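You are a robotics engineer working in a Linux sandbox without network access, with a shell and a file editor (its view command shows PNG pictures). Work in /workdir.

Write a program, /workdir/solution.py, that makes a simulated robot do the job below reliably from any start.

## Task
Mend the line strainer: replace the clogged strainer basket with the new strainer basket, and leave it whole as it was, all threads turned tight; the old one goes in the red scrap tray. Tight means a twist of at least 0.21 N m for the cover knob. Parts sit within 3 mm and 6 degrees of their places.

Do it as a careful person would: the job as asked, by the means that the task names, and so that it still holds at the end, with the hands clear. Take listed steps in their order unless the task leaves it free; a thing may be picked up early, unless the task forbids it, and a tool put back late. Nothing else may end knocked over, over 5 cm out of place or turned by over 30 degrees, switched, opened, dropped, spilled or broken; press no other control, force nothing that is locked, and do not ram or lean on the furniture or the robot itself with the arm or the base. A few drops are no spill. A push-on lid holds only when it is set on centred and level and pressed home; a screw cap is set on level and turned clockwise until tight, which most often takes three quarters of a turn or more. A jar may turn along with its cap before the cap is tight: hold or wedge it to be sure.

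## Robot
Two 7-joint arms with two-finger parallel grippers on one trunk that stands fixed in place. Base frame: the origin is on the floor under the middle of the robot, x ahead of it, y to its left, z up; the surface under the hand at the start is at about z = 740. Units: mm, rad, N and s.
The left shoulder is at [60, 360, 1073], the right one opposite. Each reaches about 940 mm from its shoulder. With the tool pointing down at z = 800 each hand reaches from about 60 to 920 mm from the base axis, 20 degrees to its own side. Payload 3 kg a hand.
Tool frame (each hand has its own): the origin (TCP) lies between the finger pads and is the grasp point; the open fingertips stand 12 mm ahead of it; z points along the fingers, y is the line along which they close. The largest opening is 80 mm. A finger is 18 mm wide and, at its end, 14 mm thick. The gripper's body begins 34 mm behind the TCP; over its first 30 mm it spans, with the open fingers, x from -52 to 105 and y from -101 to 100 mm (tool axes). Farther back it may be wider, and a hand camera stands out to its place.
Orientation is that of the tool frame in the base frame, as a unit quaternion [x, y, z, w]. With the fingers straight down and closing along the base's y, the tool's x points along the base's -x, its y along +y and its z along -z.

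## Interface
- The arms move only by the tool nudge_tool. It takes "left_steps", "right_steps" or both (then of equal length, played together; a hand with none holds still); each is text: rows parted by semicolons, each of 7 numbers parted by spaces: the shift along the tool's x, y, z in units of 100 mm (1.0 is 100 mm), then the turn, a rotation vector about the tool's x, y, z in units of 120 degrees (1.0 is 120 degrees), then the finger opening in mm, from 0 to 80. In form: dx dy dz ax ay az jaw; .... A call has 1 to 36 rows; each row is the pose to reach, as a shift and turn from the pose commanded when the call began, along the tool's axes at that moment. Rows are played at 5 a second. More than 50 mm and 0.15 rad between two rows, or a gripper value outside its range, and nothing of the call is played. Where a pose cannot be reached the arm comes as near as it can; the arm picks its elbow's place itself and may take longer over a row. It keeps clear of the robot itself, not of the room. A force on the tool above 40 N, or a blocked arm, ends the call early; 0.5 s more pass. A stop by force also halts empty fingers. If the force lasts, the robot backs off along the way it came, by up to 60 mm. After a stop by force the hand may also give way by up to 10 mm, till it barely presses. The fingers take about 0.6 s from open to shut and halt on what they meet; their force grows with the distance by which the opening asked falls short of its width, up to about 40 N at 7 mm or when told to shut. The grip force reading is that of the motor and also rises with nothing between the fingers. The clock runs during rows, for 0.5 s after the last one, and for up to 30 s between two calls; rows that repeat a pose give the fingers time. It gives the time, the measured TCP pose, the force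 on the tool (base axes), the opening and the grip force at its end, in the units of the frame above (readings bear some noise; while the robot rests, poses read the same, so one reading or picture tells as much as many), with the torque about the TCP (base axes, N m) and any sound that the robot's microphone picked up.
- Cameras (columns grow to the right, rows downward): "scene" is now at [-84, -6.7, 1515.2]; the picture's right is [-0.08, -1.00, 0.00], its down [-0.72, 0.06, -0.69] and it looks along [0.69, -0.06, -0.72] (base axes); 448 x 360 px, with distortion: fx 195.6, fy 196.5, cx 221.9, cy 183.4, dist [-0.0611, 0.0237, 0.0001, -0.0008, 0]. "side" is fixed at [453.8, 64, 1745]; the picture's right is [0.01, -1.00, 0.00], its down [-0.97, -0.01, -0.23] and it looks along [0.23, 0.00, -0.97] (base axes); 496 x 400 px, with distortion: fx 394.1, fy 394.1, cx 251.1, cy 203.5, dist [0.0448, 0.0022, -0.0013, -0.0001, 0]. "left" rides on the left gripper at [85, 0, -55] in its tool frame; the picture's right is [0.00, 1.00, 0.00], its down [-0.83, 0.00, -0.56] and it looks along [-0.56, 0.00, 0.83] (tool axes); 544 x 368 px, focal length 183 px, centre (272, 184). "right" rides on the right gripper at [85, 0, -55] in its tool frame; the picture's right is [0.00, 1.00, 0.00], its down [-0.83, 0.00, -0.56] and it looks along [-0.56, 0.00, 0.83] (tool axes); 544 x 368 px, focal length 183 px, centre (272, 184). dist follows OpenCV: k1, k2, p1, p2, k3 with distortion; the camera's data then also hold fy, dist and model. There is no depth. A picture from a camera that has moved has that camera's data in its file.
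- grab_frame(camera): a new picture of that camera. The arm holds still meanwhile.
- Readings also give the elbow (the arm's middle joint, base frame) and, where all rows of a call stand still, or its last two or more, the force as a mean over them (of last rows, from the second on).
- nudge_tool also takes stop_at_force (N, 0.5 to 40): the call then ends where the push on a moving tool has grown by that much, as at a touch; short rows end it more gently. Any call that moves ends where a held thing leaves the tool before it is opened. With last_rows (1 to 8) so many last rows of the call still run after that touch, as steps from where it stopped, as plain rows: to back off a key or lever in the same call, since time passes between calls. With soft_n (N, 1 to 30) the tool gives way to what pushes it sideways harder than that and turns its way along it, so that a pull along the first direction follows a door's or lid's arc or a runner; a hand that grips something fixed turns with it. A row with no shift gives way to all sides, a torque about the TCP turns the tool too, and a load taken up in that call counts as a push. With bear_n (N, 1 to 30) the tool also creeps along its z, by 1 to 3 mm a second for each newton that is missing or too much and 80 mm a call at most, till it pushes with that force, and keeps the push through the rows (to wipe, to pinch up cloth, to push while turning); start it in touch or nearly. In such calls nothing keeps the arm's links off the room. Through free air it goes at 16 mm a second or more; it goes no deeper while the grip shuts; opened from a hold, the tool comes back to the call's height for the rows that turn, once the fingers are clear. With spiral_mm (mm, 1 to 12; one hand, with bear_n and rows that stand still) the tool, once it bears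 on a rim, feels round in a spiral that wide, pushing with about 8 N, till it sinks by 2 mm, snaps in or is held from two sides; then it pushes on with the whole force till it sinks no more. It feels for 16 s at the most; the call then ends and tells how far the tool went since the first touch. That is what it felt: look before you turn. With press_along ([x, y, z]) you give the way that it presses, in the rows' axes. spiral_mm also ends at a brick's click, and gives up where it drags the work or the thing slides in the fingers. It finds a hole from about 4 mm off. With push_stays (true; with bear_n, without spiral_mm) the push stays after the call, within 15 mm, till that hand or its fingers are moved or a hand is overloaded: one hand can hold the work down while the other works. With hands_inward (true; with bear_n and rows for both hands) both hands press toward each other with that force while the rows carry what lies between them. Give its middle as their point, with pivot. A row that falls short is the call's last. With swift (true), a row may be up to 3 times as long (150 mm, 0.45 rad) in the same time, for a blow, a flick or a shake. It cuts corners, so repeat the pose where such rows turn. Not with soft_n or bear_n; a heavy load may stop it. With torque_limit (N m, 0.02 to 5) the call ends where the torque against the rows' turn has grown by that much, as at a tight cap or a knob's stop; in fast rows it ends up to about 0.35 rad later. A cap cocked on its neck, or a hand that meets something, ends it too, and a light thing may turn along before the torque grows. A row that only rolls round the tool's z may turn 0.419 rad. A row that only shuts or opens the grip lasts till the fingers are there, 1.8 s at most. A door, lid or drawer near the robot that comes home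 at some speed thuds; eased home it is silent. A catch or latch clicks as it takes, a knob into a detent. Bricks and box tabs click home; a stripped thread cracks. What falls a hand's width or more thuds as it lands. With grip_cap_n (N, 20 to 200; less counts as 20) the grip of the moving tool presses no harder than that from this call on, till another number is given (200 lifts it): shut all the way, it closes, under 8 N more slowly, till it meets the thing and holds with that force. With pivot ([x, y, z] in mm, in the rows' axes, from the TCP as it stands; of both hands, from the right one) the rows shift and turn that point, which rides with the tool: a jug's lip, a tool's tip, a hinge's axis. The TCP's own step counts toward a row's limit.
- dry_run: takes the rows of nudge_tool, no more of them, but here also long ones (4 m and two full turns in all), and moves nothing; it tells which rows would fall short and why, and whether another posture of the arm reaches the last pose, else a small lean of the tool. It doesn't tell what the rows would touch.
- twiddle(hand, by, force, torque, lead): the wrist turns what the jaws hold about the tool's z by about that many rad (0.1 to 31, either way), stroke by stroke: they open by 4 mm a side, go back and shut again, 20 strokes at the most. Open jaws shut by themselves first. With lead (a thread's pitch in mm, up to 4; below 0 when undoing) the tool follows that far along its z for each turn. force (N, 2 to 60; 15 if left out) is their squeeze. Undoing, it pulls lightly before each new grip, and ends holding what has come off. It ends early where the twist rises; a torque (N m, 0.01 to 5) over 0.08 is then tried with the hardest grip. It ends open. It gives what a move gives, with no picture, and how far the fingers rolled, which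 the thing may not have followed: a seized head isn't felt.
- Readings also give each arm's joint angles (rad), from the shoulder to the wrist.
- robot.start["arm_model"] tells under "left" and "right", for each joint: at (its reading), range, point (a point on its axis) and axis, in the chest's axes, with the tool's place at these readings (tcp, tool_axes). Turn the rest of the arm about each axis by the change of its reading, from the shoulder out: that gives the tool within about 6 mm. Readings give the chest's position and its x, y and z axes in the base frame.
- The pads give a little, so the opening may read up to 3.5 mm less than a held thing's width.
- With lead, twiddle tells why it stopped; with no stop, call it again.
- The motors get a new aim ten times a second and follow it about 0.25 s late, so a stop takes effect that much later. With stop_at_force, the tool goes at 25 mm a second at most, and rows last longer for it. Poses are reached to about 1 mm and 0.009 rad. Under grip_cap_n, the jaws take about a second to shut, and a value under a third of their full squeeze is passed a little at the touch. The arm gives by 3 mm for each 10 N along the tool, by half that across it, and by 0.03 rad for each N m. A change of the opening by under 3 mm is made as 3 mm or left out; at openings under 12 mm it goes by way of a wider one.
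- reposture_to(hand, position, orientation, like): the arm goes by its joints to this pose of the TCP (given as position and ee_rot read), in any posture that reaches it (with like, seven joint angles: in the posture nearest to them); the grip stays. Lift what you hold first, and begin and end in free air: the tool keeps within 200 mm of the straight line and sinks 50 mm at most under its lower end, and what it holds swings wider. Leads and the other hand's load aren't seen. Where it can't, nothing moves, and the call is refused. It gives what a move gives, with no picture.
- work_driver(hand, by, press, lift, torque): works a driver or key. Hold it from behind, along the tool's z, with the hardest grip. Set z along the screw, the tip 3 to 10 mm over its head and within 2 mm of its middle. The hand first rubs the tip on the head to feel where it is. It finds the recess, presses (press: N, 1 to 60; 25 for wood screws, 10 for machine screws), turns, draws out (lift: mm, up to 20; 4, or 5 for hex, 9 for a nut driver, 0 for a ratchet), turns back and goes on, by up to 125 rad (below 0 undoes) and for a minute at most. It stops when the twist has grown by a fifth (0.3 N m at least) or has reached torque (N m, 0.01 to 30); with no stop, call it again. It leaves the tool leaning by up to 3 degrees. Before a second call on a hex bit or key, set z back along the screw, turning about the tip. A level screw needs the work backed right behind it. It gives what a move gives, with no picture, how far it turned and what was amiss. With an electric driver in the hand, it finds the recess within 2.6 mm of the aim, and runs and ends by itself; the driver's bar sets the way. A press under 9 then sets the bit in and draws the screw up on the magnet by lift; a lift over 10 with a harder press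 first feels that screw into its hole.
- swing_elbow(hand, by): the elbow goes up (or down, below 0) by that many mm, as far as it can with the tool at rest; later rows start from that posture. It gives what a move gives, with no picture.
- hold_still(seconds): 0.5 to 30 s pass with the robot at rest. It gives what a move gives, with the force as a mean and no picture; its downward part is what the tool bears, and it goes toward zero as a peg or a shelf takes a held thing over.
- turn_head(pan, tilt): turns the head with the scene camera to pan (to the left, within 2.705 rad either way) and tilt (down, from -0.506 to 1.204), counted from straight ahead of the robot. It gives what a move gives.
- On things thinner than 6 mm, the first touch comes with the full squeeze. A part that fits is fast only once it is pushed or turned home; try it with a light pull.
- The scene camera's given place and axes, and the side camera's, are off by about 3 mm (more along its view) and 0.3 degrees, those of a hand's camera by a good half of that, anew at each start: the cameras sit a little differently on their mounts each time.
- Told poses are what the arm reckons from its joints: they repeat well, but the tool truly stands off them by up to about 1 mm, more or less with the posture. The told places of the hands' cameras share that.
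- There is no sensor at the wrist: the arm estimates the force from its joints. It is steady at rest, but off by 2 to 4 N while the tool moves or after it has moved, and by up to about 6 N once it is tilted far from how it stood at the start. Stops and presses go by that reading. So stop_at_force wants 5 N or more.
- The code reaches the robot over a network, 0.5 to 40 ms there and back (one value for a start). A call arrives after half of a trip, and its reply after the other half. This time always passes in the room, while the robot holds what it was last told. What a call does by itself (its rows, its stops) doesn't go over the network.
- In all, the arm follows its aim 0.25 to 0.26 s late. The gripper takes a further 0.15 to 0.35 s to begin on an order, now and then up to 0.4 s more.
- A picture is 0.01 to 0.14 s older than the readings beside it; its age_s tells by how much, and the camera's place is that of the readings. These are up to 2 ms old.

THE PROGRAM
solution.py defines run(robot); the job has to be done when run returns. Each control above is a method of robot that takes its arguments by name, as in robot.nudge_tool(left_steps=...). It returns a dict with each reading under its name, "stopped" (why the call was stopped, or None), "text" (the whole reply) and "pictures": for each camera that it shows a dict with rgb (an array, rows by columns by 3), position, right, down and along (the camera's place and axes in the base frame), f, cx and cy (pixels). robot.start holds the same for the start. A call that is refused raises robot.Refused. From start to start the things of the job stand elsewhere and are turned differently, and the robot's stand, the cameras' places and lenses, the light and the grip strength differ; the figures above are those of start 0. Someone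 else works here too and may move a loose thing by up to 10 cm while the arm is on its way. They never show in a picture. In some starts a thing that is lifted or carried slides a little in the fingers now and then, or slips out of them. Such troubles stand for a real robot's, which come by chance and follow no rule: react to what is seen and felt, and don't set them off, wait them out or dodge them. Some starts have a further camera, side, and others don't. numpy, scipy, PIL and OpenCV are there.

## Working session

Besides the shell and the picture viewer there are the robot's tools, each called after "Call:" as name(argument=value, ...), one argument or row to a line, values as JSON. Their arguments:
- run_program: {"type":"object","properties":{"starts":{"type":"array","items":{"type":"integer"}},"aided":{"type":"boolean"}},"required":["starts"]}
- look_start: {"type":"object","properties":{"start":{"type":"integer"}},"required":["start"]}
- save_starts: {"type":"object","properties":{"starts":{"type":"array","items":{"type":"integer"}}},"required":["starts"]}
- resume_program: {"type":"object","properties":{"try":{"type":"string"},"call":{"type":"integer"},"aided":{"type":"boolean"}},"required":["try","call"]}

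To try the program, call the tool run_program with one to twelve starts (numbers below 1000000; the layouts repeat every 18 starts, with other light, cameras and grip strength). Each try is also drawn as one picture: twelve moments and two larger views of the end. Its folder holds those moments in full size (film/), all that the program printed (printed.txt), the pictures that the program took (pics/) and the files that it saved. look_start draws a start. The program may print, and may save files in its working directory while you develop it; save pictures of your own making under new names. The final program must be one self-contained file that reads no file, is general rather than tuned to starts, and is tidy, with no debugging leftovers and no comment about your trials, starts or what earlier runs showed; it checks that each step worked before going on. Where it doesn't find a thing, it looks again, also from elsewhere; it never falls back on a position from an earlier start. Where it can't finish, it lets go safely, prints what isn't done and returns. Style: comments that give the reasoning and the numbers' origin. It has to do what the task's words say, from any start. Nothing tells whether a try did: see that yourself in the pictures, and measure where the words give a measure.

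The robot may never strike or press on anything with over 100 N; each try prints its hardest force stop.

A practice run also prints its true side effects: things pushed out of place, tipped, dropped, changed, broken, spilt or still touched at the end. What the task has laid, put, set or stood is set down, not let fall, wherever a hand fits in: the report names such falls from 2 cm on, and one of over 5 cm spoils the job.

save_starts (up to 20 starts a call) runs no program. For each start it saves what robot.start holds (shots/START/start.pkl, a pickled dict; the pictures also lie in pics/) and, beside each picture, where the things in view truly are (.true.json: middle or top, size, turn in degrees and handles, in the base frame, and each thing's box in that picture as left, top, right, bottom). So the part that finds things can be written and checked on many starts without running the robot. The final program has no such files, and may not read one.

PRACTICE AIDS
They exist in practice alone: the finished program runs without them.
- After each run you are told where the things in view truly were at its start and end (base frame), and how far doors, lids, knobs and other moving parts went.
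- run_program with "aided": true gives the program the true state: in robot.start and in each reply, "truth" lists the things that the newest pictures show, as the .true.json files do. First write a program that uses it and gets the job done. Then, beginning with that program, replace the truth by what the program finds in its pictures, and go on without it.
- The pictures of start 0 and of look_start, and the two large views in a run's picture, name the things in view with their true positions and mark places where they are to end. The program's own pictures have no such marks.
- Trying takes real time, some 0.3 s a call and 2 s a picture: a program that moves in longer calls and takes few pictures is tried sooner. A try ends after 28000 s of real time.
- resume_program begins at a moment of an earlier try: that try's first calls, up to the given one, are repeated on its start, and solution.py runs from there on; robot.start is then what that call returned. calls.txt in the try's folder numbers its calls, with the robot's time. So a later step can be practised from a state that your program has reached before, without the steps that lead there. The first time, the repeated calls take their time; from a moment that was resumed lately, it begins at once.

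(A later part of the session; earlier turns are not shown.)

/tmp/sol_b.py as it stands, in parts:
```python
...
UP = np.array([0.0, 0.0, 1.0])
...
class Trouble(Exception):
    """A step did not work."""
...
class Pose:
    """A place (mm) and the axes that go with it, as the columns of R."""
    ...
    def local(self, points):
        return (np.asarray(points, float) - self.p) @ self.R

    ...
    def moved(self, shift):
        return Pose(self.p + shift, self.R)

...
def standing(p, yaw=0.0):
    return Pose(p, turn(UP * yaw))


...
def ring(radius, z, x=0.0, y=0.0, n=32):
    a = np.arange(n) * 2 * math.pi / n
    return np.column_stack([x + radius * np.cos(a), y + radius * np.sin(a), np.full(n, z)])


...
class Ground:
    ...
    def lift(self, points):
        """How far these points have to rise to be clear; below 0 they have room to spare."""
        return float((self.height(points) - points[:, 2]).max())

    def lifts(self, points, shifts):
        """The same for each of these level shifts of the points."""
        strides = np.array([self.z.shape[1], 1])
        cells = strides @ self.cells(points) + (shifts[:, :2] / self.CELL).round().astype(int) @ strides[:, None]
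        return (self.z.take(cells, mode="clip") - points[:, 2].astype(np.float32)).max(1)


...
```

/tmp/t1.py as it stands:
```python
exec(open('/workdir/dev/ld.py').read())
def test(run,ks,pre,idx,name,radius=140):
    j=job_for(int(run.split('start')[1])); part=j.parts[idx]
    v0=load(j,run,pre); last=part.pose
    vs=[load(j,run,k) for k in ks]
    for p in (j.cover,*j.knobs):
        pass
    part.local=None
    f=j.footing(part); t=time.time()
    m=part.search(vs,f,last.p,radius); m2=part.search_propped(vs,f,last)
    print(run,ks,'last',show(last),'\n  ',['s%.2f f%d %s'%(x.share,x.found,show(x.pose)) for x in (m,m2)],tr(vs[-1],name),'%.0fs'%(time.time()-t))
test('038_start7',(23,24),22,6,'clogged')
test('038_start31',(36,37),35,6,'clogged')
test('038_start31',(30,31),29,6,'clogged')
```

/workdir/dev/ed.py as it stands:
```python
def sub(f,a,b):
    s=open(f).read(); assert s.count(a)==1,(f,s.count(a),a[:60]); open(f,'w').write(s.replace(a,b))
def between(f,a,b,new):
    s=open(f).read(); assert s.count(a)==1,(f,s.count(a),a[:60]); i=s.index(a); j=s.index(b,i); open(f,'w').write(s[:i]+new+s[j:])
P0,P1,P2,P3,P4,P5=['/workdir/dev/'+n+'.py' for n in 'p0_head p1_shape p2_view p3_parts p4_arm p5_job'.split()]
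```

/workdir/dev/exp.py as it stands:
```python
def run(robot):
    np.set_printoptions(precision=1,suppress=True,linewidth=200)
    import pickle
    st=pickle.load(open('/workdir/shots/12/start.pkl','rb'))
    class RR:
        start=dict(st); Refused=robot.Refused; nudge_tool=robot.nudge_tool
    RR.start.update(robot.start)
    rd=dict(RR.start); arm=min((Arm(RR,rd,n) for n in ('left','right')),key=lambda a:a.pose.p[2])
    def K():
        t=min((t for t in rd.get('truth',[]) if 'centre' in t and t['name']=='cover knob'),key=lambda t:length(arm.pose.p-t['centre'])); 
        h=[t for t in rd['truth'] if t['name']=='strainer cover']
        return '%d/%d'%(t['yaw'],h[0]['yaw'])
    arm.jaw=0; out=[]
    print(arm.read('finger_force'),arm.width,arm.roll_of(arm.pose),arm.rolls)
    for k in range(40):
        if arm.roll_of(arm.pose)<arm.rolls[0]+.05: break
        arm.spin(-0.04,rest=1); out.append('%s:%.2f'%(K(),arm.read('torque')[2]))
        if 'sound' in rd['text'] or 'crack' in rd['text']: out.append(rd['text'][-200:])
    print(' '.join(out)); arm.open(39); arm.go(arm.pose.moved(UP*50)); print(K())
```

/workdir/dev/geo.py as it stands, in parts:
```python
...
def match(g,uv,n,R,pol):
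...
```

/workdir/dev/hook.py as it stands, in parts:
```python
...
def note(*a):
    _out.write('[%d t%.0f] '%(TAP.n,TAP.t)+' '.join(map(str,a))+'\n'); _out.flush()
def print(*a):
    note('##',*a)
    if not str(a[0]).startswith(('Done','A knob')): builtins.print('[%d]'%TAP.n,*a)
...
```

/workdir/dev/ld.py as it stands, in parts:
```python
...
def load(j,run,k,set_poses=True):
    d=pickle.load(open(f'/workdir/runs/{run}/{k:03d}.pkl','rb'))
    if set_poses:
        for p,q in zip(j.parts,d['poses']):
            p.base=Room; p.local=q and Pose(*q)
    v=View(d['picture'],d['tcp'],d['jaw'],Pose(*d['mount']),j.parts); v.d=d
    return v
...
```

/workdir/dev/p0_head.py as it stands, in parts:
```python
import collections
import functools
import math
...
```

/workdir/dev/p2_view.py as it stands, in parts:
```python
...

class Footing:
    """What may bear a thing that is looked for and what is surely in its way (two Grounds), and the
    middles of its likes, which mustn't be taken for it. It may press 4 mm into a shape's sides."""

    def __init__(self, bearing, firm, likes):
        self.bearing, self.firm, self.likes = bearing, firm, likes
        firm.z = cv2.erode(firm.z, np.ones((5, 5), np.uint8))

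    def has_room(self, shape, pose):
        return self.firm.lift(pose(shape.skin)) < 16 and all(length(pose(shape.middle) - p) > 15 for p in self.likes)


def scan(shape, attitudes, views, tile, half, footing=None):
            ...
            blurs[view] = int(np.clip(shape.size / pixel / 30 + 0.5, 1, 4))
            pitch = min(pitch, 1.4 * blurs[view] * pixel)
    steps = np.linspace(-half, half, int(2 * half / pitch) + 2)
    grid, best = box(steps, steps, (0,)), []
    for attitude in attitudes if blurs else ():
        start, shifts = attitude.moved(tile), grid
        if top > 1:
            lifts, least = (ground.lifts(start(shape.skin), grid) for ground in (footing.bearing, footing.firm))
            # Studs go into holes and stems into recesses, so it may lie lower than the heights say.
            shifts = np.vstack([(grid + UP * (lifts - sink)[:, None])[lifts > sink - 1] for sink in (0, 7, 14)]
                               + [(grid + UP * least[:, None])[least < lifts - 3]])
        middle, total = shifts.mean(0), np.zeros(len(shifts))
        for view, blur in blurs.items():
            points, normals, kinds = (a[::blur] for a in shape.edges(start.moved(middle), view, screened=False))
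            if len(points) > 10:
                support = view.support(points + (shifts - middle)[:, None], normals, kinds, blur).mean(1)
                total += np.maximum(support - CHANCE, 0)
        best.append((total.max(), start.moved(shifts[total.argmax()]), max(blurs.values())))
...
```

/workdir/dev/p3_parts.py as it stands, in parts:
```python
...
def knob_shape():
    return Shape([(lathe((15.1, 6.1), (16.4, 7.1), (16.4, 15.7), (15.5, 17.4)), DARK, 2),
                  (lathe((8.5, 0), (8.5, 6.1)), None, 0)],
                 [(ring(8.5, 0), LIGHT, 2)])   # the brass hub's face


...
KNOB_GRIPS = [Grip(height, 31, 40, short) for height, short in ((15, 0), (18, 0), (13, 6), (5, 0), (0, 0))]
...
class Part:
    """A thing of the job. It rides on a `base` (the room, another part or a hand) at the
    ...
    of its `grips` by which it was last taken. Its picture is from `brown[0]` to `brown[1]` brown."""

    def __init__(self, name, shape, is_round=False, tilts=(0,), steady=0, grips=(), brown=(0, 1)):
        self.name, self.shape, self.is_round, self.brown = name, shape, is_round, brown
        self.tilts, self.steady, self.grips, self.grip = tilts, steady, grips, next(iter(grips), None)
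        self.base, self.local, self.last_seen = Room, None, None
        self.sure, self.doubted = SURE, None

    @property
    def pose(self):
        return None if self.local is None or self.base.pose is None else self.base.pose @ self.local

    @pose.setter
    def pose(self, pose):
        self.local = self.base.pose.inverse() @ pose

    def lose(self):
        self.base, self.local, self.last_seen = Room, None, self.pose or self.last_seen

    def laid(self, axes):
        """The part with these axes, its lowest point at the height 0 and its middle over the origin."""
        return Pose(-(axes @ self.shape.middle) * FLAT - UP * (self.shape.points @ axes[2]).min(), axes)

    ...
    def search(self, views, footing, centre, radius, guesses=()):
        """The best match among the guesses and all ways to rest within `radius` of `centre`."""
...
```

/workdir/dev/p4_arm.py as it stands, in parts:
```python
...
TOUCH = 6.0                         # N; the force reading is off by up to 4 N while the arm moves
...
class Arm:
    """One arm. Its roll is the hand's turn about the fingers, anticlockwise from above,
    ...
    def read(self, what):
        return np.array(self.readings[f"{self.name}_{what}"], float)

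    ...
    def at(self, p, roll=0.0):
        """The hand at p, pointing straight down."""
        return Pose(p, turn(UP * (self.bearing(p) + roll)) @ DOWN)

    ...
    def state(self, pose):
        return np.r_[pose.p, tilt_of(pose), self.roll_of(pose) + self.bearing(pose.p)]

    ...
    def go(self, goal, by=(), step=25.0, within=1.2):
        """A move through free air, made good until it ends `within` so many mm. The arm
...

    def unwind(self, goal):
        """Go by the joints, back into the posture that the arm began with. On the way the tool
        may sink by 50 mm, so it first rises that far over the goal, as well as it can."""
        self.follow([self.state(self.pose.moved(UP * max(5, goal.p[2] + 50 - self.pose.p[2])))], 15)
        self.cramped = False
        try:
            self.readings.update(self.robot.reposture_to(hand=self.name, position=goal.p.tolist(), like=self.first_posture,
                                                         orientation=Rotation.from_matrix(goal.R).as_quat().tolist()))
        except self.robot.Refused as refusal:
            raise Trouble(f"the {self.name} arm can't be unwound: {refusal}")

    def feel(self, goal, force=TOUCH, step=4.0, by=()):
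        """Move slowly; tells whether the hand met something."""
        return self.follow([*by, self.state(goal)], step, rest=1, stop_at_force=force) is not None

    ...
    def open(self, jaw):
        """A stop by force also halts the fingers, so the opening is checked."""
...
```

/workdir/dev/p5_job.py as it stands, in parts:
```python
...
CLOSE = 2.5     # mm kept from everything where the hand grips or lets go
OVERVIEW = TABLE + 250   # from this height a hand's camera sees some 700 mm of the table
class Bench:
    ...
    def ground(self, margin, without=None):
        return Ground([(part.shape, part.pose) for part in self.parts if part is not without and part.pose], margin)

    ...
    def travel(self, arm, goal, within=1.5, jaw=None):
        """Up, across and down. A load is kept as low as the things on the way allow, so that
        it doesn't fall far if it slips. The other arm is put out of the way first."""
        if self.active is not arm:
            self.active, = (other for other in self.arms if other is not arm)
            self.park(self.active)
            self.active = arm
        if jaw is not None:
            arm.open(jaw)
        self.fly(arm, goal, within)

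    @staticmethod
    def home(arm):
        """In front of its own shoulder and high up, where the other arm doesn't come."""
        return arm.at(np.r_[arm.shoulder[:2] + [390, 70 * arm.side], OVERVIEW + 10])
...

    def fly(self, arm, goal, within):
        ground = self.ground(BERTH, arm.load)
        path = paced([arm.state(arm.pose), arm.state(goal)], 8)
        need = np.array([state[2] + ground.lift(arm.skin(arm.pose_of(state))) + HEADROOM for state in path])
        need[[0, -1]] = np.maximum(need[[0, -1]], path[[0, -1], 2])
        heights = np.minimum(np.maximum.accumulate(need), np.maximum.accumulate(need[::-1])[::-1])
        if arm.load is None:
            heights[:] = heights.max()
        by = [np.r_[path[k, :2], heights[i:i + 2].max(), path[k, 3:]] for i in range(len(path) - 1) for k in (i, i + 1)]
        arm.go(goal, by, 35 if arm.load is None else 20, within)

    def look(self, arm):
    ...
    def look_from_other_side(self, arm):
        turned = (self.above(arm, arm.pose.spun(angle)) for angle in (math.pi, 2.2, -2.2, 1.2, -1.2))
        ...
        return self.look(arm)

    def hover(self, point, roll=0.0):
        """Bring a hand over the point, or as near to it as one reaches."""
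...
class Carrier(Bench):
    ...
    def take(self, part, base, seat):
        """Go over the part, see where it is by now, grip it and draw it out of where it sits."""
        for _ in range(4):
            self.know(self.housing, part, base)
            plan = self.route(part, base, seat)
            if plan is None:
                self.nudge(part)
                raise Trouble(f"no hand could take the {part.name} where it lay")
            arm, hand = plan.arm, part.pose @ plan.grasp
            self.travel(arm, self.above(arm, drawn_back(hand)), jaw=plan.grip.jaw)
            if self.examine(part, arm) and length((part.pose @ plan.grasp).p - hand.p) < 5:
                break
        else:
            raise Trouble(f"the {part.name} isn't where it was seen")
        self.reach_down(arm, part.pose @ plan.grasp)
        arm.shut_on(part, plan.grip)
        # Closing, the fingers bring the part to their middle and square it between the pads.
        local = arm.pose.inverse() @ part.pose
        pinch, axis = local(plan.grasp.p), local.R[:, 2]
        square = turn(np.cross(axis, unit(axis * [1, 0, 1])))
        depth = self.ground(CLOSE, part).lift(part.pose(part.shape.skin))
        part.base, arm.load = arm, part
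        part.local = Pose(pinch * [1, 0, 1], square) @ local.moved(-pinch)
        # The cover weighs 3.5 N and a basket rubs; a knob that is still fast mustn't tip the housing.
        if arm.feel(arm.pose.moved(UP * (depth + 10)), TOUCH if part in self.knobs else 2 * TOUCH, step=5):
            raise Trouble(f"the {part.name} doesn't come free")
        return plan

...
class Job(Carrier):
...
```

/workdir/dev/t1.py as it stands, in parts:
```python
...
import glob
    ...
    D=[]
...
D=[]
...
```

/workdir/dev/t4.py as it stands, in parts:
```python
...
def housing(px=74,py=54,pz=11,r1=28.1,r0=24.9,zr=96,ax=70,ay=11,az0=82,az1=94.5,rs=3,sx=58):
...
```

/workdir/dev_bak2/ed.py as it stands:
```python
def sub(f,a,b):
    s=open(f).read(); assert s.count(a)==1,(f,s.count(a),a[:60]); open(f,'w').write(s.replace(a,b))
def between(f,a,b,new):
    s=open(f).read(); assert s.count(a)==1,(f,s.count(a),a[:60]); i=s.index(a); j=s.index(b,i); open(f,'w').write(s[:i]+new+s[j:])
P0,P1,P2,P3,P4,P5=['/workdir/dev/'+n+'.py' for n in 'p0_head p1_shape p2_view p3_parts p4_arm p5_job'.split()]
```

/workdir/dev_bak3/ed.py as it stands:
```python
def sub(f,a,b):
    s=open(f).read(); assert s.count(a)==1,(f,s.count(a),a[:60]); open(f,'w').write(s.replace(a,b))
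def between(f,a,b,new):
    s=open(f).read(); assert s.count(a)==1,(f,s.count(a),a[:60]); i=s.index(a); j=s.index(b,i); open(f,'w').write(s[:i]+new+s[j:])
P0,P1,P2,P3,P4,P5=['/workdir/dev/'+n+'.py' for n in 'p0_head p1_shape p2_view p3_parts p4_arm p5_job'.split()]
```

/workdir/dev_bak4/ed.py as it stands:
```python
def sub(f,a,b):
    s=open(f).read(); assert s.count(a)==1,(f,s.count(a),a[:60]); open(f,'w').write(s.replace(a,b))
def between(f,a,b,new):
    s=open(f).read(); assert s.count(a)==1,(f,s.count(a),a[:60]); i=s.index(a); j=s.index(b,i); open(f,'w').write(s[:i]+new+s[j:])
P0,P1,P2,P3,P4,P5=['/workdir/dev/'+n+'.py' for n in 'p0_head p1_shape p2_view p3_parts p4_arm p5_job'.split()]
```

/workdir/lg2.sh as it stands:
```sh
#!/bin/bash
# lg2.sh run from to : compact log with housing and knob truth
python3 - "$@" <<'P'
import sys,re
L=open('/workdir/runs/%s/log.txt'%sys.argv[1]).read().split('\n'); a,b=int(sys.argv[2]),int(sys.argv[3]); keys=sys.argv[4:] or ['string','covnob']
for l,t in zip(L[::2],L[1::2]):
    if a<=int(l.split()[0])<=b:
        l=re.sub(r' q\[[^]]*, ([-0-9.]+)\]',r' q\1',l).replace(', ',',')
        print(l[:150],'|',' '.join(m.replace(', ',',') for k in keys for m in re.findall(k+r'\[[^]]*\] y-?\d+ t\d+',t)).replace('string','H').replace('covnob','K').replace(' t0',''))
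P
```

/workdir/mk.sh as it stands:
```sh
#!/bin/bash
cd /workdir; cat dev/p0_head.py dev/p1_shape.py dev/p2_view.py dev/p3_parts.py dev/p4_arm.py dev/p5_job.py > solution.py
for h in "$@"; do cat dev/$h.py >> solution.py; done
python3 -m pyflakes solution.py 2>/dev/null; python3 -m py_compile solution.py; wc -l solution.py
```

View /workdir/v/a.png

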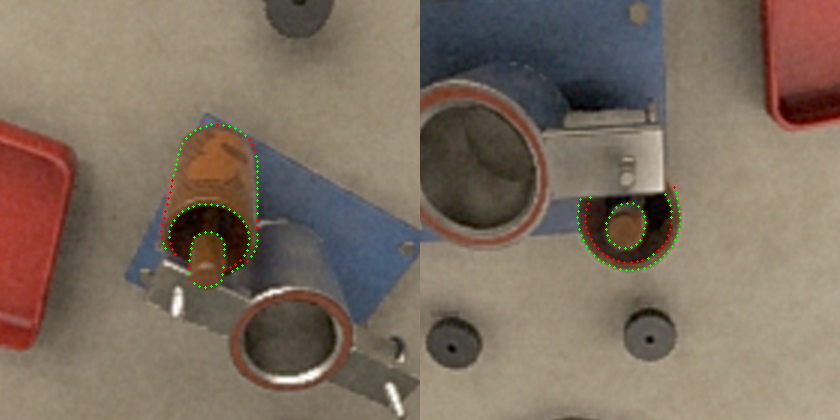

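```bash
cd /workdir && python3 - <<'E'
exec(open('dev/ed.py').read())
sub(P2,'return self.firm.lift(pose(shape.skin)) < 16 and','return self.firm.lift(pose(shape.skin)) < max(SINKS) + 2 and')
sub(P2,'''class Footing:''','''# Studs go into holes, stems into recesses and rims under lugs, so a thing may lie lower than the heights say.
SINKS = (0, 7, 14, 21)


class Footing:''')
sub(P2,'''            # Studs go into holes and stems into recesses, so it may lie lower than the heights say.
''','')
sub(P2,'for sink in (0, 7, 14)]','for sink in SINKS]')
between(P5,'''        depth = self.ground(CLOSE, part).lift(part.pose(part.shape.skin))
        part.base, arm.load''','''            raise Trouble(f"the {part.name} doesn't come free")''','''        # A basket that has come down with its rim under a lug is first drawn out to the side.
        loose = part in (self.old, self.new) and part.base is Room
        shifts = np.vstack([np.zeros(3)] + [ring(radius, 0, n=12) for radius in (8, 16) if loose])
        depths = self.ground(CLOSE, part).lifts(part.pose(part.shape.skin), shifts)
        best = np.argmin(depths + np.linalg.norm(shifts, axis=1) / 2)
        aside = arm.pose.moved(shifts[best] + UP * 2)
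        part.base, arm.load = arm, part
        part.local = Pose(pinch * [1, 0, 1], square) @ local.moved(-pinch)
        # The cover weighs 3.5 N and a basket rubs; a knob that is still fast mustn't tip the housing.
        force = TOUCH if part in self.knobs else 2 * TOUCH
        if arm.feel(aside.moved(UP * (depths[best] + 8)), force, step=5, by=[arm.state(aside)]):
''')
E
./mk.sh; python3 /tmp/t1.py; sed -n '/def take(/,/def reach_down/p' dev/p5_job.py
```

```text
1635 solution.py
038_start7 (23, 24) last [769.8  49.6 762. ] y89.8 t0.0 
   ['s0.42 f116 [ 796.8 -143.4  778.6] y-170.9 t99.4', 's0.77 f153 [732.6  -9.1 753.3] y92.8 t10.4'] [([741.0, -7.0, 803.0], -91.0, 10)] 16s
038_start31 (36, 37) last [732.8 -52.6 753.6] y92.9 t7.9 
   ['s0.68 f154 [739.6 -42.8 751.6] y-2.6 t0.0', 's0.68 f153 [739.6 -42.8 751.3] y87.0 t0.0'] [([740.0, -43.0, 800.0], -85.0, 0)] 19s
038_start31 (30, 31) last [769.4  -0.8 762. ] y91.8 t0.0 
   ['s0.67 f156 [733.6 -52.1 754.1] y-2.8 t7.4', 's0.66 f153 [731.7 -53.9 754.4] y93.5 t9.1'] [([736.0, -46.0, 803.0], -95.0, 8)] 17s
    def take(self, part, base, seat):
        """Go over the part, see where it is by now, grip it and draw it out of where it sits."""
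        for _ in range(4):
            self.know(self.housing, part, base)
            plan = self.route(part, base, seat)
            if plan is None:
                self.nudge(part)
                raise Trouble(f"no hand could take the {part.name} where it lay")
            arm, hand = plan.arm, part.pose @ plan.grasp
            self.travel(arm, self.above(arm, drawn_back(hand)), jaw=plan.grip.jaw)
            if self.examine(part, arm) and length((part.pose @ plan.grasp).p - hand.p) < 5:
                break
        else:
            raise Trouble(f"the {part.name} isn't where it was seen")
        self.reach_down(arm, part.pose @ plan.grasp)
        arm.shut_on(part, plan.grip)
        # Closing, the fingers bring the part to their middle and square it between the pads.
        local = arm.pose.inverse() @ part.pose
        pinch, axis = local(plan.grasp.p), local.R[:, 2]
        square = turn(np.cross(axis, unit(axis * [1, 0, 1])))
        # A basket that has come down with its rim under a lug is first drawn out to the side.
        loose = part in (self.old, self.new) and part.base is Room
        shifts = np.vstack([np.zeros(3)] + [ring(radius, 0, n=12) for radius in (8, 16) if loose])
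        depths = self.ground(CLOSE, part).lifts(part.pose(part.shape.skin), shifts)
        best = np.argmin(depths + np.linalg.norm(shifts, axis=1) / 2)
        aside = arm.pose.moved(shifts[best] + UP * 2)
        part.base, arm.load = arm, part
        part.local = Pose(pinch * [1, 0, 1], square) @ local.moved(-pinch)
        # The cover weighs 3.5 N and a basket rubs; a knob that is still fast mustn't tip the housing.
        force = TOUCH if part in self.knobs else 2 * TOUCH
        if arm.feel(aside.moved(UP * (depths[best] + 8)), force, step=5, by=[arm.state(aside)]):
            raise Trouble(f"the {part.name} doesn't come free")
        return plan

    def reach_down(self, arm, hand):
```

```bash
cd /workdir && ./lg2.sh 038_start7 291 303 none | cut -c1-170; grep -a "short\|unwound" runs/038_start7/out.txt runs/038_start31/out.txt | cut -c1-170; grep -a -A1 "^29[4-9] " runs/038_start7/log.txt | grep -o "q\[.*" | cut -c1-200
```

```text
292 t913.4 l r36  p[449.9,430.4,1001.1] F[-1.2,1.6,1.3] T[-0.07,-0.24,0.18] w80.0 q-0.18  | 
293 t914.1 l r1  p[449.7,430.4,1000.2] F[-0.3,1.6,0.4] T[-0.1,-0.04,0.1] w80.0 q-0.18  | 
294 t916.7 r r10  p[700.5,-351.3,989.4] F[0.6,0.4,2.8] T[0.15,0.12,0.06] w80.0 q-0.35  | 
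296 t948.2 r r16  p[764.2,-630.9,989.2] F[0.1,-1.5,0.9] T[0.32,0.1,0.2] w80.0 q-0.44  | 
297 t949.0 r r6  p[764.1,-633.2,986.5] F[0.0,-0.9,2.5] T[0.2,0.0,0.18] w80.0 q-0.44  | 
298 t949.7 r r6  p[764.5,-633.2,982.8] F[0.1,-0.3,2.3] T[0.16,-0.03,0.12] w80.0 q-0.45  | 
299 t950.5 r r6  p[764.5,-634.3,979.0] F[-0.4,-0.6,2.0] T[0.28,-0.06,0.1] w80.0 q-0.45  | 
300 t951.2 r r7  p[764.9,-632.9,986.1] F[0.9,-0.8,2.6] T[0.28,0.02,0.01] w80.0 q-0.44  | 
303 t962.4 l r15  p[823.9,206.6,989.4] F[-0.7,-0.1,0.6] T[0.11,-0.31,0.1] w80.0 q0.15  | 
runs/038_start7/out.txt:[299 t950] ## Trying again: the right arm falls 124 mm short
runs/038_start7/out.txt:[461 t2001] ## Trying again: the right arm falls 131 mm short
runs/038_start7/out.txt:[580 t2772] ## Trying again: the right arm falls 66 mm short
runs/038_start7/out.txt:[672 t3361] ## Trying again: the right arm falls 169 mm short
runs/038_start7/out.txt:[738 t3812] ## Trying again: the right arm falls 117 mm short
runs/038_start7/out.txt:[922 t4912] ## Trying again: the right arm falls 83 mm short
runs/038_start7/out.txt:[1047 t5695] ## Trying again: the right arm falls 183 mm short
runs/038_start7/out.txt:[1140 t6274] ## Trying again: the right arm falls 6 mm short
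runs/038_start31/out.txt:[574 t2482] ## Trying again: the right arm falls 7 mm short
runs/038_start31/out.txt:[725 t3564] ## Trying again: the right arm falls 130 mm short
runs/038_start31/out.txt:[784 t3984] ## Trying again: the right arm falls 134 mm short
runs/038_start31/out.txt:[953 t5042] ## Trying again: the right arm falls 136 mm short
runs/038_start31/out.txt:[1050 t5676] ## Trying again: the right arm falls 7 mm short
runs/038_start31/out.txt:[1142 t6240] ## Trying again: the right arm falls 11 mm short
runs/038_start31/out.txt:[1219 t6714] ## Trying again: the left arm falls 19 mm short
runs/038_start31/out.txt:[1220 t6716] ## The left hand may not be clear: the left arm can't be unwound: it found no way there; nothing moved
q[2.11, 1.77, 0.58, 1.1, -0.35] 
q[1.64, 1.07, 1.3, 1.64, -0.44] 
q[1.59, 1.08, 1.37, 1.66, -0.44] 
q[1.56, 1.08, 1.41, 1.67, -0.45] 
q[1.56, 1.09, 1.41, 1.66, -0.45] 
```

```bash
cd /workdir && python3 - <<'E'
import re,pickle
for run in ('038_start7','037_start25','032_start213'):
    L=[l for l in open(f'runs/{run}/log.txt',errors='ignore') if re.match(r'\d+ t',l)]
    for h in 'lr':
        out=[];prev=9
        for l in L:
            w=l.split()
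            if w[2]!=h or int(w[0])>470: continue
            q=eval(re.search(r'q(\[[^]]*\])',l).group(1)); p=eval(re.search(r' p(\[[^]]*\])',l).group(1))
            if abs(q[0]-prev)>.3: out.append('%s:%.1f@(%d,%d)'%(w[0],q[0],p[0],p[1])); prev=q[0]
        print(run,h,' '.join(out))
s=pickle.load(open('shots/7/start.pkl','rb'))
m=s['arm_model']['right']
for k in m: print(k,m[k])
E
```

```text
038_start7 l 2:-0.0@(618,305) 5:0.6@(770,107) 12:-0.3@(770,107) 14:0.6@(769,106) 17:-0.3@(769,107) 19:0.6@(770,108) 23:-0.3@(770,107) 25:0.6@(770,108) 28:-0.3@(770,107) 30:0.6@(770,107) 34:0.2@(769,108) 38:0.6@(770,108) 46:-0.3@(770,107) 48:0.6@(770,108) 52:-0.3@(769,108) 54:0.6@(770,108) 58:-0.1@(770,108) 62:0.4@(769,108) 64:0.0@(769,107) 195:0.5@(821,205) 198:-0.1@(893,160) 212:-0.7@(448,430) 230:-0.4@(893,160) 240:0.0@(745,27) 242:-0.6@(811,176) 247:0.1@(747,26) 251:-0.3@(399,123) 268:0.5@(769,48) 272:0.1@(450,430) 288:0.4@(409,219) 305:0.8@(822,207) 311:0.4@(811,194) 314:0.9@(480,0) 316:0.4@(449,430) 326:1.0@(748,55) 328:0.6@(750,0) 346:1.3@(414,-20) 349:0.5@(768,50) 354:0.9@(768,50) 362:2.2@(768,51) 364:0.8@(449,429) 451:0.4@(768,51) 453:0.9@(768,51)
038_start7 r 1:-0.2@(450,-429) 82:0.5@(770,-8) 86:-0.2@(770,-8) 89:0.5@(770,-8) 91:-0.2@(769,-8) 94:0.5@(769,-9) 96:0.1@(770,-9) 98:0.5@(770,-9) 102:-0.2@(769,-8) 105:0.5@(769,-8) 107:-0.2@(769,-8) 110:0.5@(769,-8) 112:-0.2@(770,-9) 115:0.5@(769,-8) 117:-0.2@(769,-8) 121:0.5@(770,-8) 123:-0.2@(770,-8) 127:0.5@(769,-8) 129:-0.2@(769,-8) 136:0.5@(770,-9) 138:0.1@(767,-10) 189:0.5@(730,-11) 191:0.2@(448,-429) 261:0.8@(789,-120) 263:0.4@(750,0) 275:0.7@(806,-121) 294:2.1@(700,-351) 296:1.6@(764,-630) 317:0.3@(812,-103) 319:0.7@(812,-102) 321:1.2@(479,-1) 331:2.2@(797,-117) 341:1.2@(449,-428) 357:2.0@(798,-124) 361:1.2@(448,-428) 365:1.9@(827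,-210) 369:1.5@(479,-1) 371:1.8@(796,-122) 416:1.4@(479,-1) 418:1.8@(712,59) 440:1.2@(449,-430) 444:1.6@(795,-123) 448:1.2@(449,-430) 458:1.6@(745,-655) 465:0.4@(790,-108) 467:0.7@(790,-111) 469:0.4@(815,-145)
037_start25 l 2:0.1@(591,222) 5:0.6@(770,107) 12:-0.2@(769,108) 14:0.7@(770,108) 17:-0.3@(769,107) 19:0.6@(770,107) 22:-0.2@(770,108) 24:0.6@(770,108) 27:-0.3@(770,107) 29:0.6@(770,107) 32:-0.2@(770,107) 34:0.6@(770,108) 37:-0.3@(770,107) 39:0.6@(770,107) 42:-0.3@(770,108) 44:0.6@(770,108) 53:-0.2@(770,108) 141:0.1@(769,50) 215:0.5@(813,192) 217:0.1@(824,196) 219:0.5@(823,196) 222:0.0@(867,166) 238:0.5@(720,126) 240:0.1@(704,175) 242:0.7@(705,175) 248:0.2@(698,187) 250:0.6@(699,189) 262:0.1@(770,230) 427:0.6@(770,107) 431:-0.3@(770,107) 434:0.2@(769,108) 441:-0.3@(769,107) 444:0.6@(770,107) 446:-0.3@(769,107) 454:0.1@(770,107) 460:0.6@(769,108) 462:-0.3@(769,108) 465:0.6@(769,108) 467:-0.3@(770,107) 470:0.6@(769,107)
037_start25 r 1:-0.1@(450,-429) 73:0.5@(770,-7) 77:-0.2@(770,-7) 80:0.6@(770,-7) 82:-0.2@(770,-7) 85:0.6@(769,-8) 87:-0.2@(770,-8) 91:0.6@(769,-8) 93:-0.2@(769,-8) 96:0.5@(770,-7) 98:-0.2@(770,-7) 101:0.5@(769,-8) 103:-0.2@(770,-8) 106:0.5@(770,-8) 108:-0.2@(770,-8) 111:0.5@(770,-8) 113:-0.2@(770,-7) 123:0.5@(770,-8) 125:0.1@(767,-9) 174:0.5@(721,-21) 176:0.1@(695,-79) 178:0.7@(695,-79) 181:0.2@(680,-117) 183:-0.2@(681,-116) 185:0.2@(679,-117) 322:0.8@(769,-8) 329:0.2@(769,-8) 331:0.8@(769,-7) 336:0.4@(770,-8) 338:0.8@(770,-8) 345:0.2@(769,-7) 347:0.8@(769,-7) 350:0.2@(769,-8) 352:0.8@(770,-8) 355:0.1@(769,-8) 357:0.8@(769,-8) 360:0.1@(769,-7) 362:0.8@(769,-8) 365:0.2@(769,-7) 367:0.8@(770,-8) 399:0.5@(768,-8) 409:-0.0@(450,-429)
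032_start213 l 2:0.1@(650,186) 5:0.7@(719,58) 12:-0.2@(719,57) 14:0.7@(720,57) 17:-0.3@(719,57) 19:0.7@(720,57) 22:-0.3@(719,58) 24:0.7@(719,57) 27:-0.3@(719,58) 29:0.7@(719,58) 32:-0.3@(719,57) 34:0.7@(720,57) 37:-0.3@(719,57) 39:0.7@(719,56) 42:-0.3@(719,58) 44:0.7@(719,58) 47:0.4@(720,58) 51:-0.2@(719,57) 60:0.2@(719,140) 397:0.6@(719,58) 401:-0.3@(719,57) 404:0.6@(719,57) 406:-0.3@(719,57) 410:0.7@(719,57) 412:-0.3@(719,57) 415:0.7@(719,57) 417:-0.3@(719,58) 421:0.7@(719,57) 423:-0.3@(720,57) 426:0.7@(719,57) 428:-0.2@(719,57) 437:0.7@(719,57) 439:-0.2@(720,56) 452:0.7@(718,58) 454:-0.2@(719,58)
032_start213 r 1:-0.1@(450,-429) 78:0.7@(719,-57) 82:-0.2@(720,-57) 86:0.7@(720,-57) 88:-0.2@(719,-57) 92:0.7@(719,-57) 94:-0.2@(719,-56) 97:0.7@(719,-58) 99:-0.2@(719,-58) 102:0.8@(719,-58) 104:-0.2@(719,-57) 109:0.8@(719,-57) 111:-0.2@(719,-58) 114:0.7@(719,-58) 116:-0.2@(719,-57) 121:0.8@(719,-57) 123:-0.2@(719,-58) 126:0.2@(719,-57) 130:0.7@(719,-58) 132:0.2@(719,-58) 150:0.6@(599,-79) 152:0.2@(599,-77) 154:0.8@(599,-77) 157:0.2@(599,-79) 203:0.6@(719,0) 205:0.2@(718,0) 207:0.7@(718,0) 210:0.2@(718,1) 240:-0.1@(449,-429) 279:0.7@(719,-58) 286:-0.2@(718,-58) 288:0.7@(718,-57) 292:-0.2@(718,-58) 294:0.7@(718,-58) 298:-0.2@(718,-58) 300:0.7@(719,-58) 303:-0.3@(718,-58) 305:0.7@(718,-58) 309:-0.3@(718,-58) 311:0.7@(719,-58) 320:0.4@(718,-58) 340:-0.3@(718,-58) 342:0.7@(718,-58) 356:0.0@(718,-58) 373:0.5@(718,-58)
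at [0.22811, -0.02461, 0.07557, 2.00608, 0.00175, 1.15977, 0.30439]
range [[-2.86234, 2.86234], [-1.72788, 1.72788], [-2.86234, 2.86234], [0.10472, 3.03687], [-2.86234, 2.86234], [-0.57596, 3.12414], [-3.64774, 2.07694]]
point [[60.0, -360.0, 0.0], [60.0, -360.0, 0.0], [52.4, -361.8, 315.9], [131.1, -337.1, 317.9], [498.5, -222.1, 240.3], [498.5, -222.1, 240.3], [582.6, -195.9, 133.3]]
axis [[0.0, 0.0, 1.0], [-0.2262, 0.9741, 0.0], [-0.024, -0.0056, 0.9997], [-0.299, 0.9542, -0.0019], [0.8751, 0.2735, -0.3992], [-0.2983, 0.9545, -0.0002], [0.0004, -0.0001, -1.0]]
slides [False, False, False, False, False, False, False]
tcp [582.6, -195.9, 33.3]
tool_axes [[-1.0, 0.0013, -0.0004], [0.0013, 1.0, -0.0001], [0.0004, -0.0001, -1.0]]
```

```bash
cd /workdir && python3 - <<'E'
exec(open('dev/ed.py').read())
sub(P4,'''    def unwind(self, goal):''','''    def raise_elbow(self):
        """Rolling the hand to and fro lets the elbow creep aside and down, and the arm then
        reaches less far. The third joint tells: with the elbow up it stays within 0.9 rad."""
        if abs(self.read("joint angles")[2]) > 1:
            with contextlib.suppress(self.robot.Refused):
                self.readings.update(self.robot.swing_elbow(hand=self.name, by=300))

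    def unwind(self, goal):''')
sub(P0,'import functools','import contextlib\nimport functools')
sub(P5,'''        arm.go(goal, by, 35 if arm.load is None else 20, within)
''','''        arm.go(goal, by, 35 if arm.load is None else 20, within)
''')
sub(P5,'''    def fly(self, arm, goal, within):
''','''    def fly(self, arm, goal, within):
        if arm.load is None:
            arm.raise_elbow()
''')
E
cat > dev/lostt.py <<'E'

_re=Arm.raise_elbow
def re_(arm):
    a=arm.read('joint angles'); e=arm.read('elbow'); p=arm.pose.p; n=TAP.n; _re(arm)
    if TAP.n>n: note(' elbow',arm.name,a,e,'->',arm.read('joint angles'),arm.read('elbow'),arm.pose.p-p,p,arm.readings.get('stopped'))
Arm.raise_elbow=re_
def steps(job):
    fake=Part("knob", knob_shape(), True, (0,), 20, KNOB_GRIPS); fake.last_seen=standing([800,-100,800]); job.seats[fake]=job.studs; fake.sure=2
    def tour():
        rng=np.random.default_rng(1)
        for i in range(24):
            p=np.array([rng.uniform(400,900),rng.uniform(-600,600) if i%3==0 else rng.uniform(-200,200),rng.choice([860,990])])
            arm=job.hover(p,rng.choice([0,2.6,-1.6])); job.look_from_other_side(arm); note('q',arm.name,arm.pose.p,arm.read('joint angles'),arm.read('elbow'))
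        return True
    return [('tour',tour)]
Job.steps=steps
E
./mk.sh hook lostt
```

```text
1726 solution.py
```

Call:
run_program(
  starts=[7],
  aided=true,
)

```text
start 7: the program ran to its end; ended at 414 s after 116 calls; force stops 0; side effects: none; picture: runs/039_start7/film.png
truly, at the start (base frame, mm): new strainer basket middle [908.0, 157.0, 789.0], turned -90.0 degrees; strainer cover middle [770.0, 50.0, 853.0], turned -90.0 degrees; cover knob middle [770.0, 108.0, 852.0], turned -90.0 degrees; cover knob middle [770.0, -8.0, 852.0], turned -90.0 degrees; red scrap tray top [836.0, -140.0, 744.0], turned -83.0 degrees; strainer housing middle [770.0, 50.0, 799.0], turned -90.0 degrees; red scrap tray middle [836.0, -140.0, 755.0], turned -83.0 degrees
truly, at the end (base frame, mm): new strainer basket middle [908.0, 157.0, 789.0], turned -90.0 degrees; strainer cover middle [770.0, 50.0, 853.0], turned -90.0 degrees; cover knob middle [770.0, 108.0, 852.0], turned -90.0 degrees; cover knob middle [770.0, -8.0, 852.0], turned -90.0 degrees; red scrap tray top [836.0, -140.0, 744.0], turned -83.0 degrees
```

```bash
cd /workdir && cut -c1-220 runs/039_start7/out.txt | grep -v search | tail -32
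```

```text
[56 t229]  elbow left [-1.5  0.2  2.1  2.4 -0.2  0.8 -1.4] [ 130.2  362.1 1392.2] -> [-1.5  0.2  2.1  2.4 -0.2  0.8 -1.4] [ 130.2  362.1 1392.2] [ 0.  -0.1  0. ] [430.7  56.6 989.6] None
[60 t245] q right [698.1 -97.8 859.5] [-0.2  0.9  0.8  1.6 -0.7  1.  -1.1] [ 347.  -372.  1227.9]
[63 t258] q right [655.2  12.2 991.1] [-0.1  0.8  1.   1.5 -0.7  1.2 -1.2] [ 324.  -328.  1262.1]
[65 t264]  elbow left [-2.5  0.6  2.3  2.6 -0.5  1.   0.4] [   7.   484.1 1370.9] -> [-2.7  0.4  2.5  2.6 -0.3  0.9  0.3] [  11.9  435.  1387. ] [ 0.1 -0.3  0.1] [ 449.6  430.4 1001.5] None
[67 t268]  elbow left [-1.9 -0.2  2.4  2.5  0.3  0.5  1.4] [ 153.   249.  1365.9] -> [-1.9 -0.2  2.4  2.5  0.3  0.5  1.4] [ 153.   249.  1365.9] [0.  0.1 0.1] [473.3 128.9 859.1] None
[69 t275] q left [473.5 128.2 859.5] [-1.9 -0.2  2.5  2.5  0.3  0.5 -1.8] [ 155.   251.9 1366.1]
[70 t276]  elbow left [-1.9 -0.2  2.5  2.5  0.3  0.5 -1.8] [ 155.   251.9 1366.1] -> [-1.9 -0.2  2.5  2.5  0.3  0.5 -1.8] [ 155.   251.9 1366.1] [ 0.   0.  -0.1] [473.5 128.2 859.5] None
[73 t287]  elbow right [-2.4 -1.   2.2  1.   0.8  1.4  1.3] [ 320.1 -201.  1192. ] -> [-2.6 -0.9  2.8  1.   0.3  1.3  1.5] [ 329. -243. 1216.] [0.5 0.1 0. ] [ 793.3 -123.2  989.3] None
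[75 t293] q right [ 793.1 -123.7  989.5] [-2.4 -1.   2.4  1.   0.6  1.4 -1.8] [ 321.  -209.9 1201. ]
[76 t294]  elbow right [-2.4 -1.   2.4  1.   0.6  1.4 -1.8] [ 321.  -209.9 1201. ] -> [-2.6 -0.9  2.7  1.   0.3  1.3 -1.7] [ 326.9 -237.9 1217.1] [0.  0.2 0.1] [ 793.1 -123.7  989.5] None
[79 t305]  elbow right [-2.  -0.8  1.8  2.4  1.1  0.9  0.8] [ 234.  -185.1 1287.2] -> [-2.8 -0.2  2.5  2.5  0.2  0.5  1.4] [ 190.8 -362.  1371.9] [ 0.2 -0.2  0.4] [ 495.8 -501.6  859.3] None
[81 t311] q right [ 496.  -501.1  859.3] [-2.5 -0.3  2.2  2.5  0.4  0.5 -1.9] [ 200.9 -331.1 1366. ]
[82 t313]  elbow right [-2.5 -0.3  2.2  2.5  0.4  0.5 -1.9] [ 200.9 -331.1 1366. ] -> [-2.7 -0.2  2.4  2.5  0.3  0.5 -1.7] [ 192.9 -358.  1371.1] [ 0.  -0.5  0.2] [ 496.  -501.1  859.3] None
[84 t318]  elbow left [-2.4  0.5  2.3  2.6 -0.5  1.   0.4] [   9.9  485.1 1371.1] -> [-2.7  0.4  2.5  2.6 -0.3  0.9  0.2] [  13.9  435.  1387.9] [ 0.  -0.2 -0.1] [ 450.9  429.9 1001. ] None
[86 t326]  elbow left [-2.5 -1.2  2.4  1.   0.8  1.2 -2.9] [ 343.9  212.9 1140. ] -> [-2.6 -1.1  2.7  1.   0.5  1.2 -2.8] [ 351.1  236.9 1155.8] [ 0.5  0.2 -0.3] [814.8 163.4 860.2] None
[88 t333] q left [814.5 163.  860.3] [-2.4 -1.3  2.1  1.   1.1  1.3  0.2] [ 339.2  195.9 1116.9]
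[89 t334]  elbow left [-2.4 -1.3  2.1  1.   1.1  1.3  0.2] [ 339.2  195.9 1116.9] -> [-2.6 -1.1  2.6  1.   0.5  1.2  0.3] [ 348.8  230.1 1154.1] [ 0.3 -0.2  0.5] [814.5 163.  860.3] None
[91 t340]  elbow right [-2.4  0.6  2.3  2.6 -0.5  1.   0.4] [   9.1 -484.9 1370.1] -> [-2.7  0.4  2.5  2.6 -0.3  0.9  0.3] [  13.1 -435.9 1386.9] [0.1 0.1 0. ] [ 449.9 -429.2  999.7] None
[93 t347]  elbow right [-1.3  0.5  1.6  2.3 -0.6  1.  -2.2] [ 179.9 -462.  1359.1] -> [-1.4  0.2  1.7  2.3 -0.2  0.9 -2.4] [ 149.1 -385.9 1386.1] [-0.1  0.1 -0.1] [ 537.1 -197.3  990.4] None
[95 t354] q right [ 537.2 -197.8  990.4] [-1.7  0.1  2.   2.3 -0.1  0.8  0.6] [ 135.9 -352.9 1391. ]
[96 t355]  elbow right [-1.7  0.1  2.   2.3 -0.1  0.8  0.6] [ 135.9 -352.9 1391. ] -> [-1.7  0.1  2.   2.3 -0.1  0.8  0.6] [ 135.9 -352.9 1391. ] [ 0.2 -0.1 -0.3] [ 537.2 -197.8  990.4] None
[99 t362]  elbow left [-2.5 -0.8  2.2  1.5  0.6  1.2 -0.3] [ 306.   268.1 1267.1] -> [-2.9 -0.6  2.7  1.5  0.3  1.1 -0.1] [ 297.9  326.1 1294.1] [-0.2  0.2  0.1] [760.1 400.7 988.4] None
[101 t368] q left [760.1 400.7 988.4] [-2.6 -0.7  2.3  1.5  0.5  1.2 -3.4] [ 302.9  282.9 1276.9]
[102 t369]  elbow left [-2.6 -0.7  2.3  1.5  0.5  1.2 -3.4] [ 302.9  282.9 1276.9] -> [-2.9 -0.6  2.7  1.5  0.3  1.1 -3.3] [ 299.   326.  1293.1] [0.  0.2 0.3] [760.1 400.7 988.4] None
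[105 t380]  elbow left [-1.2 -0.9  1.5  2.1  1.   1.3  0.9] [  36.1   98.  1266. ] -> [-1.5 -0.1  2.1  2.2  0.2  0.9  1.5] [ 126.9  268.1 1378.9] [0.4 0.2 0.5] [507.8  55.6 990. ] None
[107 t386] q left [507.8  55.8 989.9] [-1.8 -0.1  2.3  2.2  0.1  0.9 -1.6] [ 135.1  280.  1381. ]
[108 t387]  elbow left [-1.8 -0.1  2.3  2.2  0.1  0.9 -1.6] [ 135.1  280.  1381. ] -> [-1.8 -0.1  2.3  2.2  0.1  0.9 -1.6] [ 135.1  280.  1381. ] [0. 0. 0.] [507.8  55.8 989.9] None
[110 t393]  elbow right [-2.3  0.7  2.1  2.6 -0.7  1.   0.5] [   6.1 -528.8 1347.1] -> [-2.6  0.5  2.4  2.6 -0.4  0.9  0.3] [  11.1 -449.9 1383.1] [ 0.1 -0.1 -0.1] [ 449.6 -429.2 1000.3] None
[112 t401]  elbow right [-2.5 -1.3  2.3  0.8  0.8  1.3 -2.8] [ 357.  -231.8 1116.1] -> [-2.7 -1.2  2.7  0.8  0.5  1.2 -2.8] [ 362.1 -250.2 1131.1] [ 0.3 -0.5  0.3] [ 830.  -171.5  858.5] None
[114 t408] q right [ 830.1 -171.5  858.7] [-2.5 -1.3  2.1  0.8  1.   1.4  0.3] [ 354.9 -224.  1103.9]
[114 t408] ## Done: tour
[115 t409]  elbow right [-2.5 -1.3  2.1  0.8  1.   1.4  0.3] [ 354.9 -224.  1103.9] -> [-2.7 -1.2  2.7  0.9  0.5  1.2  0.4] [ 361.7 -249.1 1132. ] [0.  0.3 0.3] [ 830.1 -171.5  858.7] None
```

```bash
cd /workdir && python3 - <<'E'
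import re,glob
out=[]
for f in sorted(glob.glob('runs/0[23][0-9]_start*/log.txt')):
    L=[l for l in open(f,errors='ignore') if re.match(r'\d+ t',l)]
    q=[abs(eval(m.group(1))[0]) for l in L for m in [re.search(r'q(\[[^]]*\])',l)] if m]
    if q: out.append((max(q),f[5:-8],len(q)))
print(len(out),[(a,b,c) for a,b,c in out if a>.95])
E
python3 - <<'E'
exec(open('/workdir/dev/ed.py').read())
between(P4,'    def raise_elbow(self):','    def unwind(','''    @property
    def twisted(self):
        """While the upper arm stands upright, the first and third joints can creep round against each
        other, till the first one's end cuts off the reach. Normally the third stays within 0.9 rad."""
        return abs(self.read("joint angles")[2]) > 1.4

''')
sub(P5,'''        if arm.load is None:
            arm.raise_elbow()
''','')
sub(P5,'''            self.active = arm
        if jaw is not None:''','''            self.active = arm
        if arm.twisted and arm.load is None:
            # Here the upper arm stands upright, so the joints turn back and the hand hardly moves.
            upright = arm.at(np.r_[arm.shoulder[:2] + [520, 0], OVERVIEW + 10])
            self.fly(arm, upright, within=10)
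            with contextlib.suppress(Trouble):   # it can still do most things
                arm.unwind(upright)
        if jaw is not None:''')
s=open('/workdir/dev/lostt.py').read()
a=s.index('_re='); b=s.index('def steps')
s=s[:a]+'''_re=Arm.unwind
def re_(arm,goal):
    a=arm.read('joint angles')
    try: _re(arm,goal)
    except Trouble as t: note(' unwind',t,a); raise
    note(' unwind',arm.name,a,'->',arm.read('joint angles'),arm.pose.p,arm.readings.get('stopped'))
Arm.unwind=re_
'''+s[b:].replace('range(24)','range(40)')
open('/workdir/dev/lostt.py','w').write(s)
E
./mk.sh hook lostt
```

```text
59 [(2.78, '032_start217', 484), (2.38, '032_start218', 218), (2.27, '034_start215', 230), (2.85, '035_start12', 465), (1.08, '035_start13', 460), (1.16, '035_start215', 452), (2.37, '035_start3', 548), (2.26, '035_start5', 241), (1.05, '035_start7', 269), (1.03, '036_start17', 429), (2.25, '037_start28', 429), (2.39, '037_start30', 479), (0.96, '038_start20', 434), (2.24, '038_start28', 491), (2.57, '038_start31', 756), (2.55, '038_start7', 726), (2.48, '039_start7', 66)]
1731 solution.py
```

Call:
run_program(
  starts=[7],
  aided=true,
)

```text
start 7: the program ran to its end; ended at 617 s after 156 calls; force stops 0; side effects: none; picture: runs/040_start7/film.png
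truly, at the start (base frame, mm): new strainer basket middle [908.0, 157.0, 789.0], turned -90.0 degrees; strainer cover middle [770.0, 50.0, 853.0], turned -90.0 degrees; cover knob middle [770.0, 108.0, 852.0], turned -90.0 degrees; cover knob middle [770.0, -8.0, 852.0], turned -90.0 degrees; red scrap tray top [836.0, -140.0, 744.0], turned -83.0 degrees; strainer housing middle [770.0, 50.0, 799.0], turned -90.0 degrees; red scrap tray middle [836.0, -140.0, 755.0], turned -83.0 degrees
truly, at the end (base frame, mm): new strainer basket middle [908.0, 157.0, 789.0], turned -90.0 degrees; strainer cover middle [770.0, 50.0, 853.0], turned -90.0 degrees; cover knob middle [770.0, 108.0, 852.0], turned -90.0 degrees; cover knob middle [770.0, -8.0, 852.0], turned -90.0 degrees; red scrap tray top [836.0, -140.0, 744.0], turned -83.0 degrees
```

```bash
cd /workdir && grep -a "unwind\|##" runs/040_start7/out.txt | cut -c1-200; grep -a " q " runs/040_start7/out.txt | awk '{print}' | cut -c1-130 | awk 'NR%3==0'
```

```text
[33 t154]  unwind left [-1.9 -0.   1.9  2.3  0.   0.9 -0. ] -> [-0.4  0.   0.4  2.3 -0.   0.9  0. ] [580.2 360.2 999.7] None
[51 t223]  unwind left [-1.9 -0.   1.9  2.2  0.1  0.9 -0. ] -> [-0.7  0.   0.7  2.3 -0.   0.9  0. ] [580.6 360.3 999.2] None
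[68 t281]  unwind left [-1.   0.   1.   2.3 -0.   0.9  0. ] -> [-0.3  0.   0.3  2.3  0.   0.9 -0. ] [ 580.3  360.1 1000.4] None
[112 t446]  unwind left [-1.5  0.3  1.6  2.2 -0.4  0.9  0.3] -> [-0.2  0.   0.2  2.3 -0.   0.9  0. ] [580.2 360.5 999.9] None
[155 t614] ## Done: tour
[11 t70] q right [786.1 -65.5 990.2] [ 0.5  1.  -0.3  0.8  0.2  1.4  0.5] [ 335.  -231.1 1191.9]
[23 t118] q right [ 628.7 -148.2  859.9] [ 1.3  0.8 -1.   2.   0.9  0.9  0. ] [ 201.  -135.1 1263. ]
[36 t167] q left [818.6 139.9 860.9] [ 0.2  1.1  0.1  0.9 -0.1  1.1  0.6] [ 367.9  282.9 1150. ]
[47 t207] q left [773.7  59.5 990.9] [ 0.1  0.9  0.6  0.9 -0.5  1.4 -1.4] [ 351.2  288.9 1203. ]
[60 t251] q right [694.8 -95.1 859.7] [ 0.2  0.7  0.2  1.6 -0.2  0.8 -1.4] [ 313.9 -288.  1266.1]
[74 t302] q right [ 793.4 -122.8  988.9] [-0.   0.9  0.6  1.  -0.5  1.4 -1.4] [ 353.9 -316.2 1209. ]
[86 t352] q right [ 536.5 -197.4  989.2] [-0.3 -0.   0.7  2.3  0.   0.8  0.5] [ 129.  -330.1 1391. ]
[98 t397] q right [ 832.1 -174.3  858.6] [ 0.2  1.1  0.   0.8 -0.   1.2  0.6] [ 371.8 -288.2 1136. ]
[108 t436] q left [812.3 155.  858.4] [-0.1  1.2  0.8  1.  -0.7  1.2  0.8] [ 379.2  343.9 1140.9]
[121 t480] q right [482.6 -49.5 989.4] [ 0.1  0.   0.5  2.3 -0.   0.9 -3.1] [ 136.9 -308.9 1386. ]
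[130 t517] q right [452.6  54.2 989.6] [ 0.6  0.2  0.2  2.1 -0.   0.9  0.6] [ 158.8 -272.1 1372. ]
[140 t553] q left [571.6  17.1 991.3] [-0.1  0.4  0.7  1.9 -0.3  1.  -3. ] [ 235.  317. 1345.]
[151 t597] q right [ 748.6 -149.1  860. ] [ 0.7  0.9 -0.5  1.4  0.5  1.   0.3] [ 305.  -205.1 1225. ]
```

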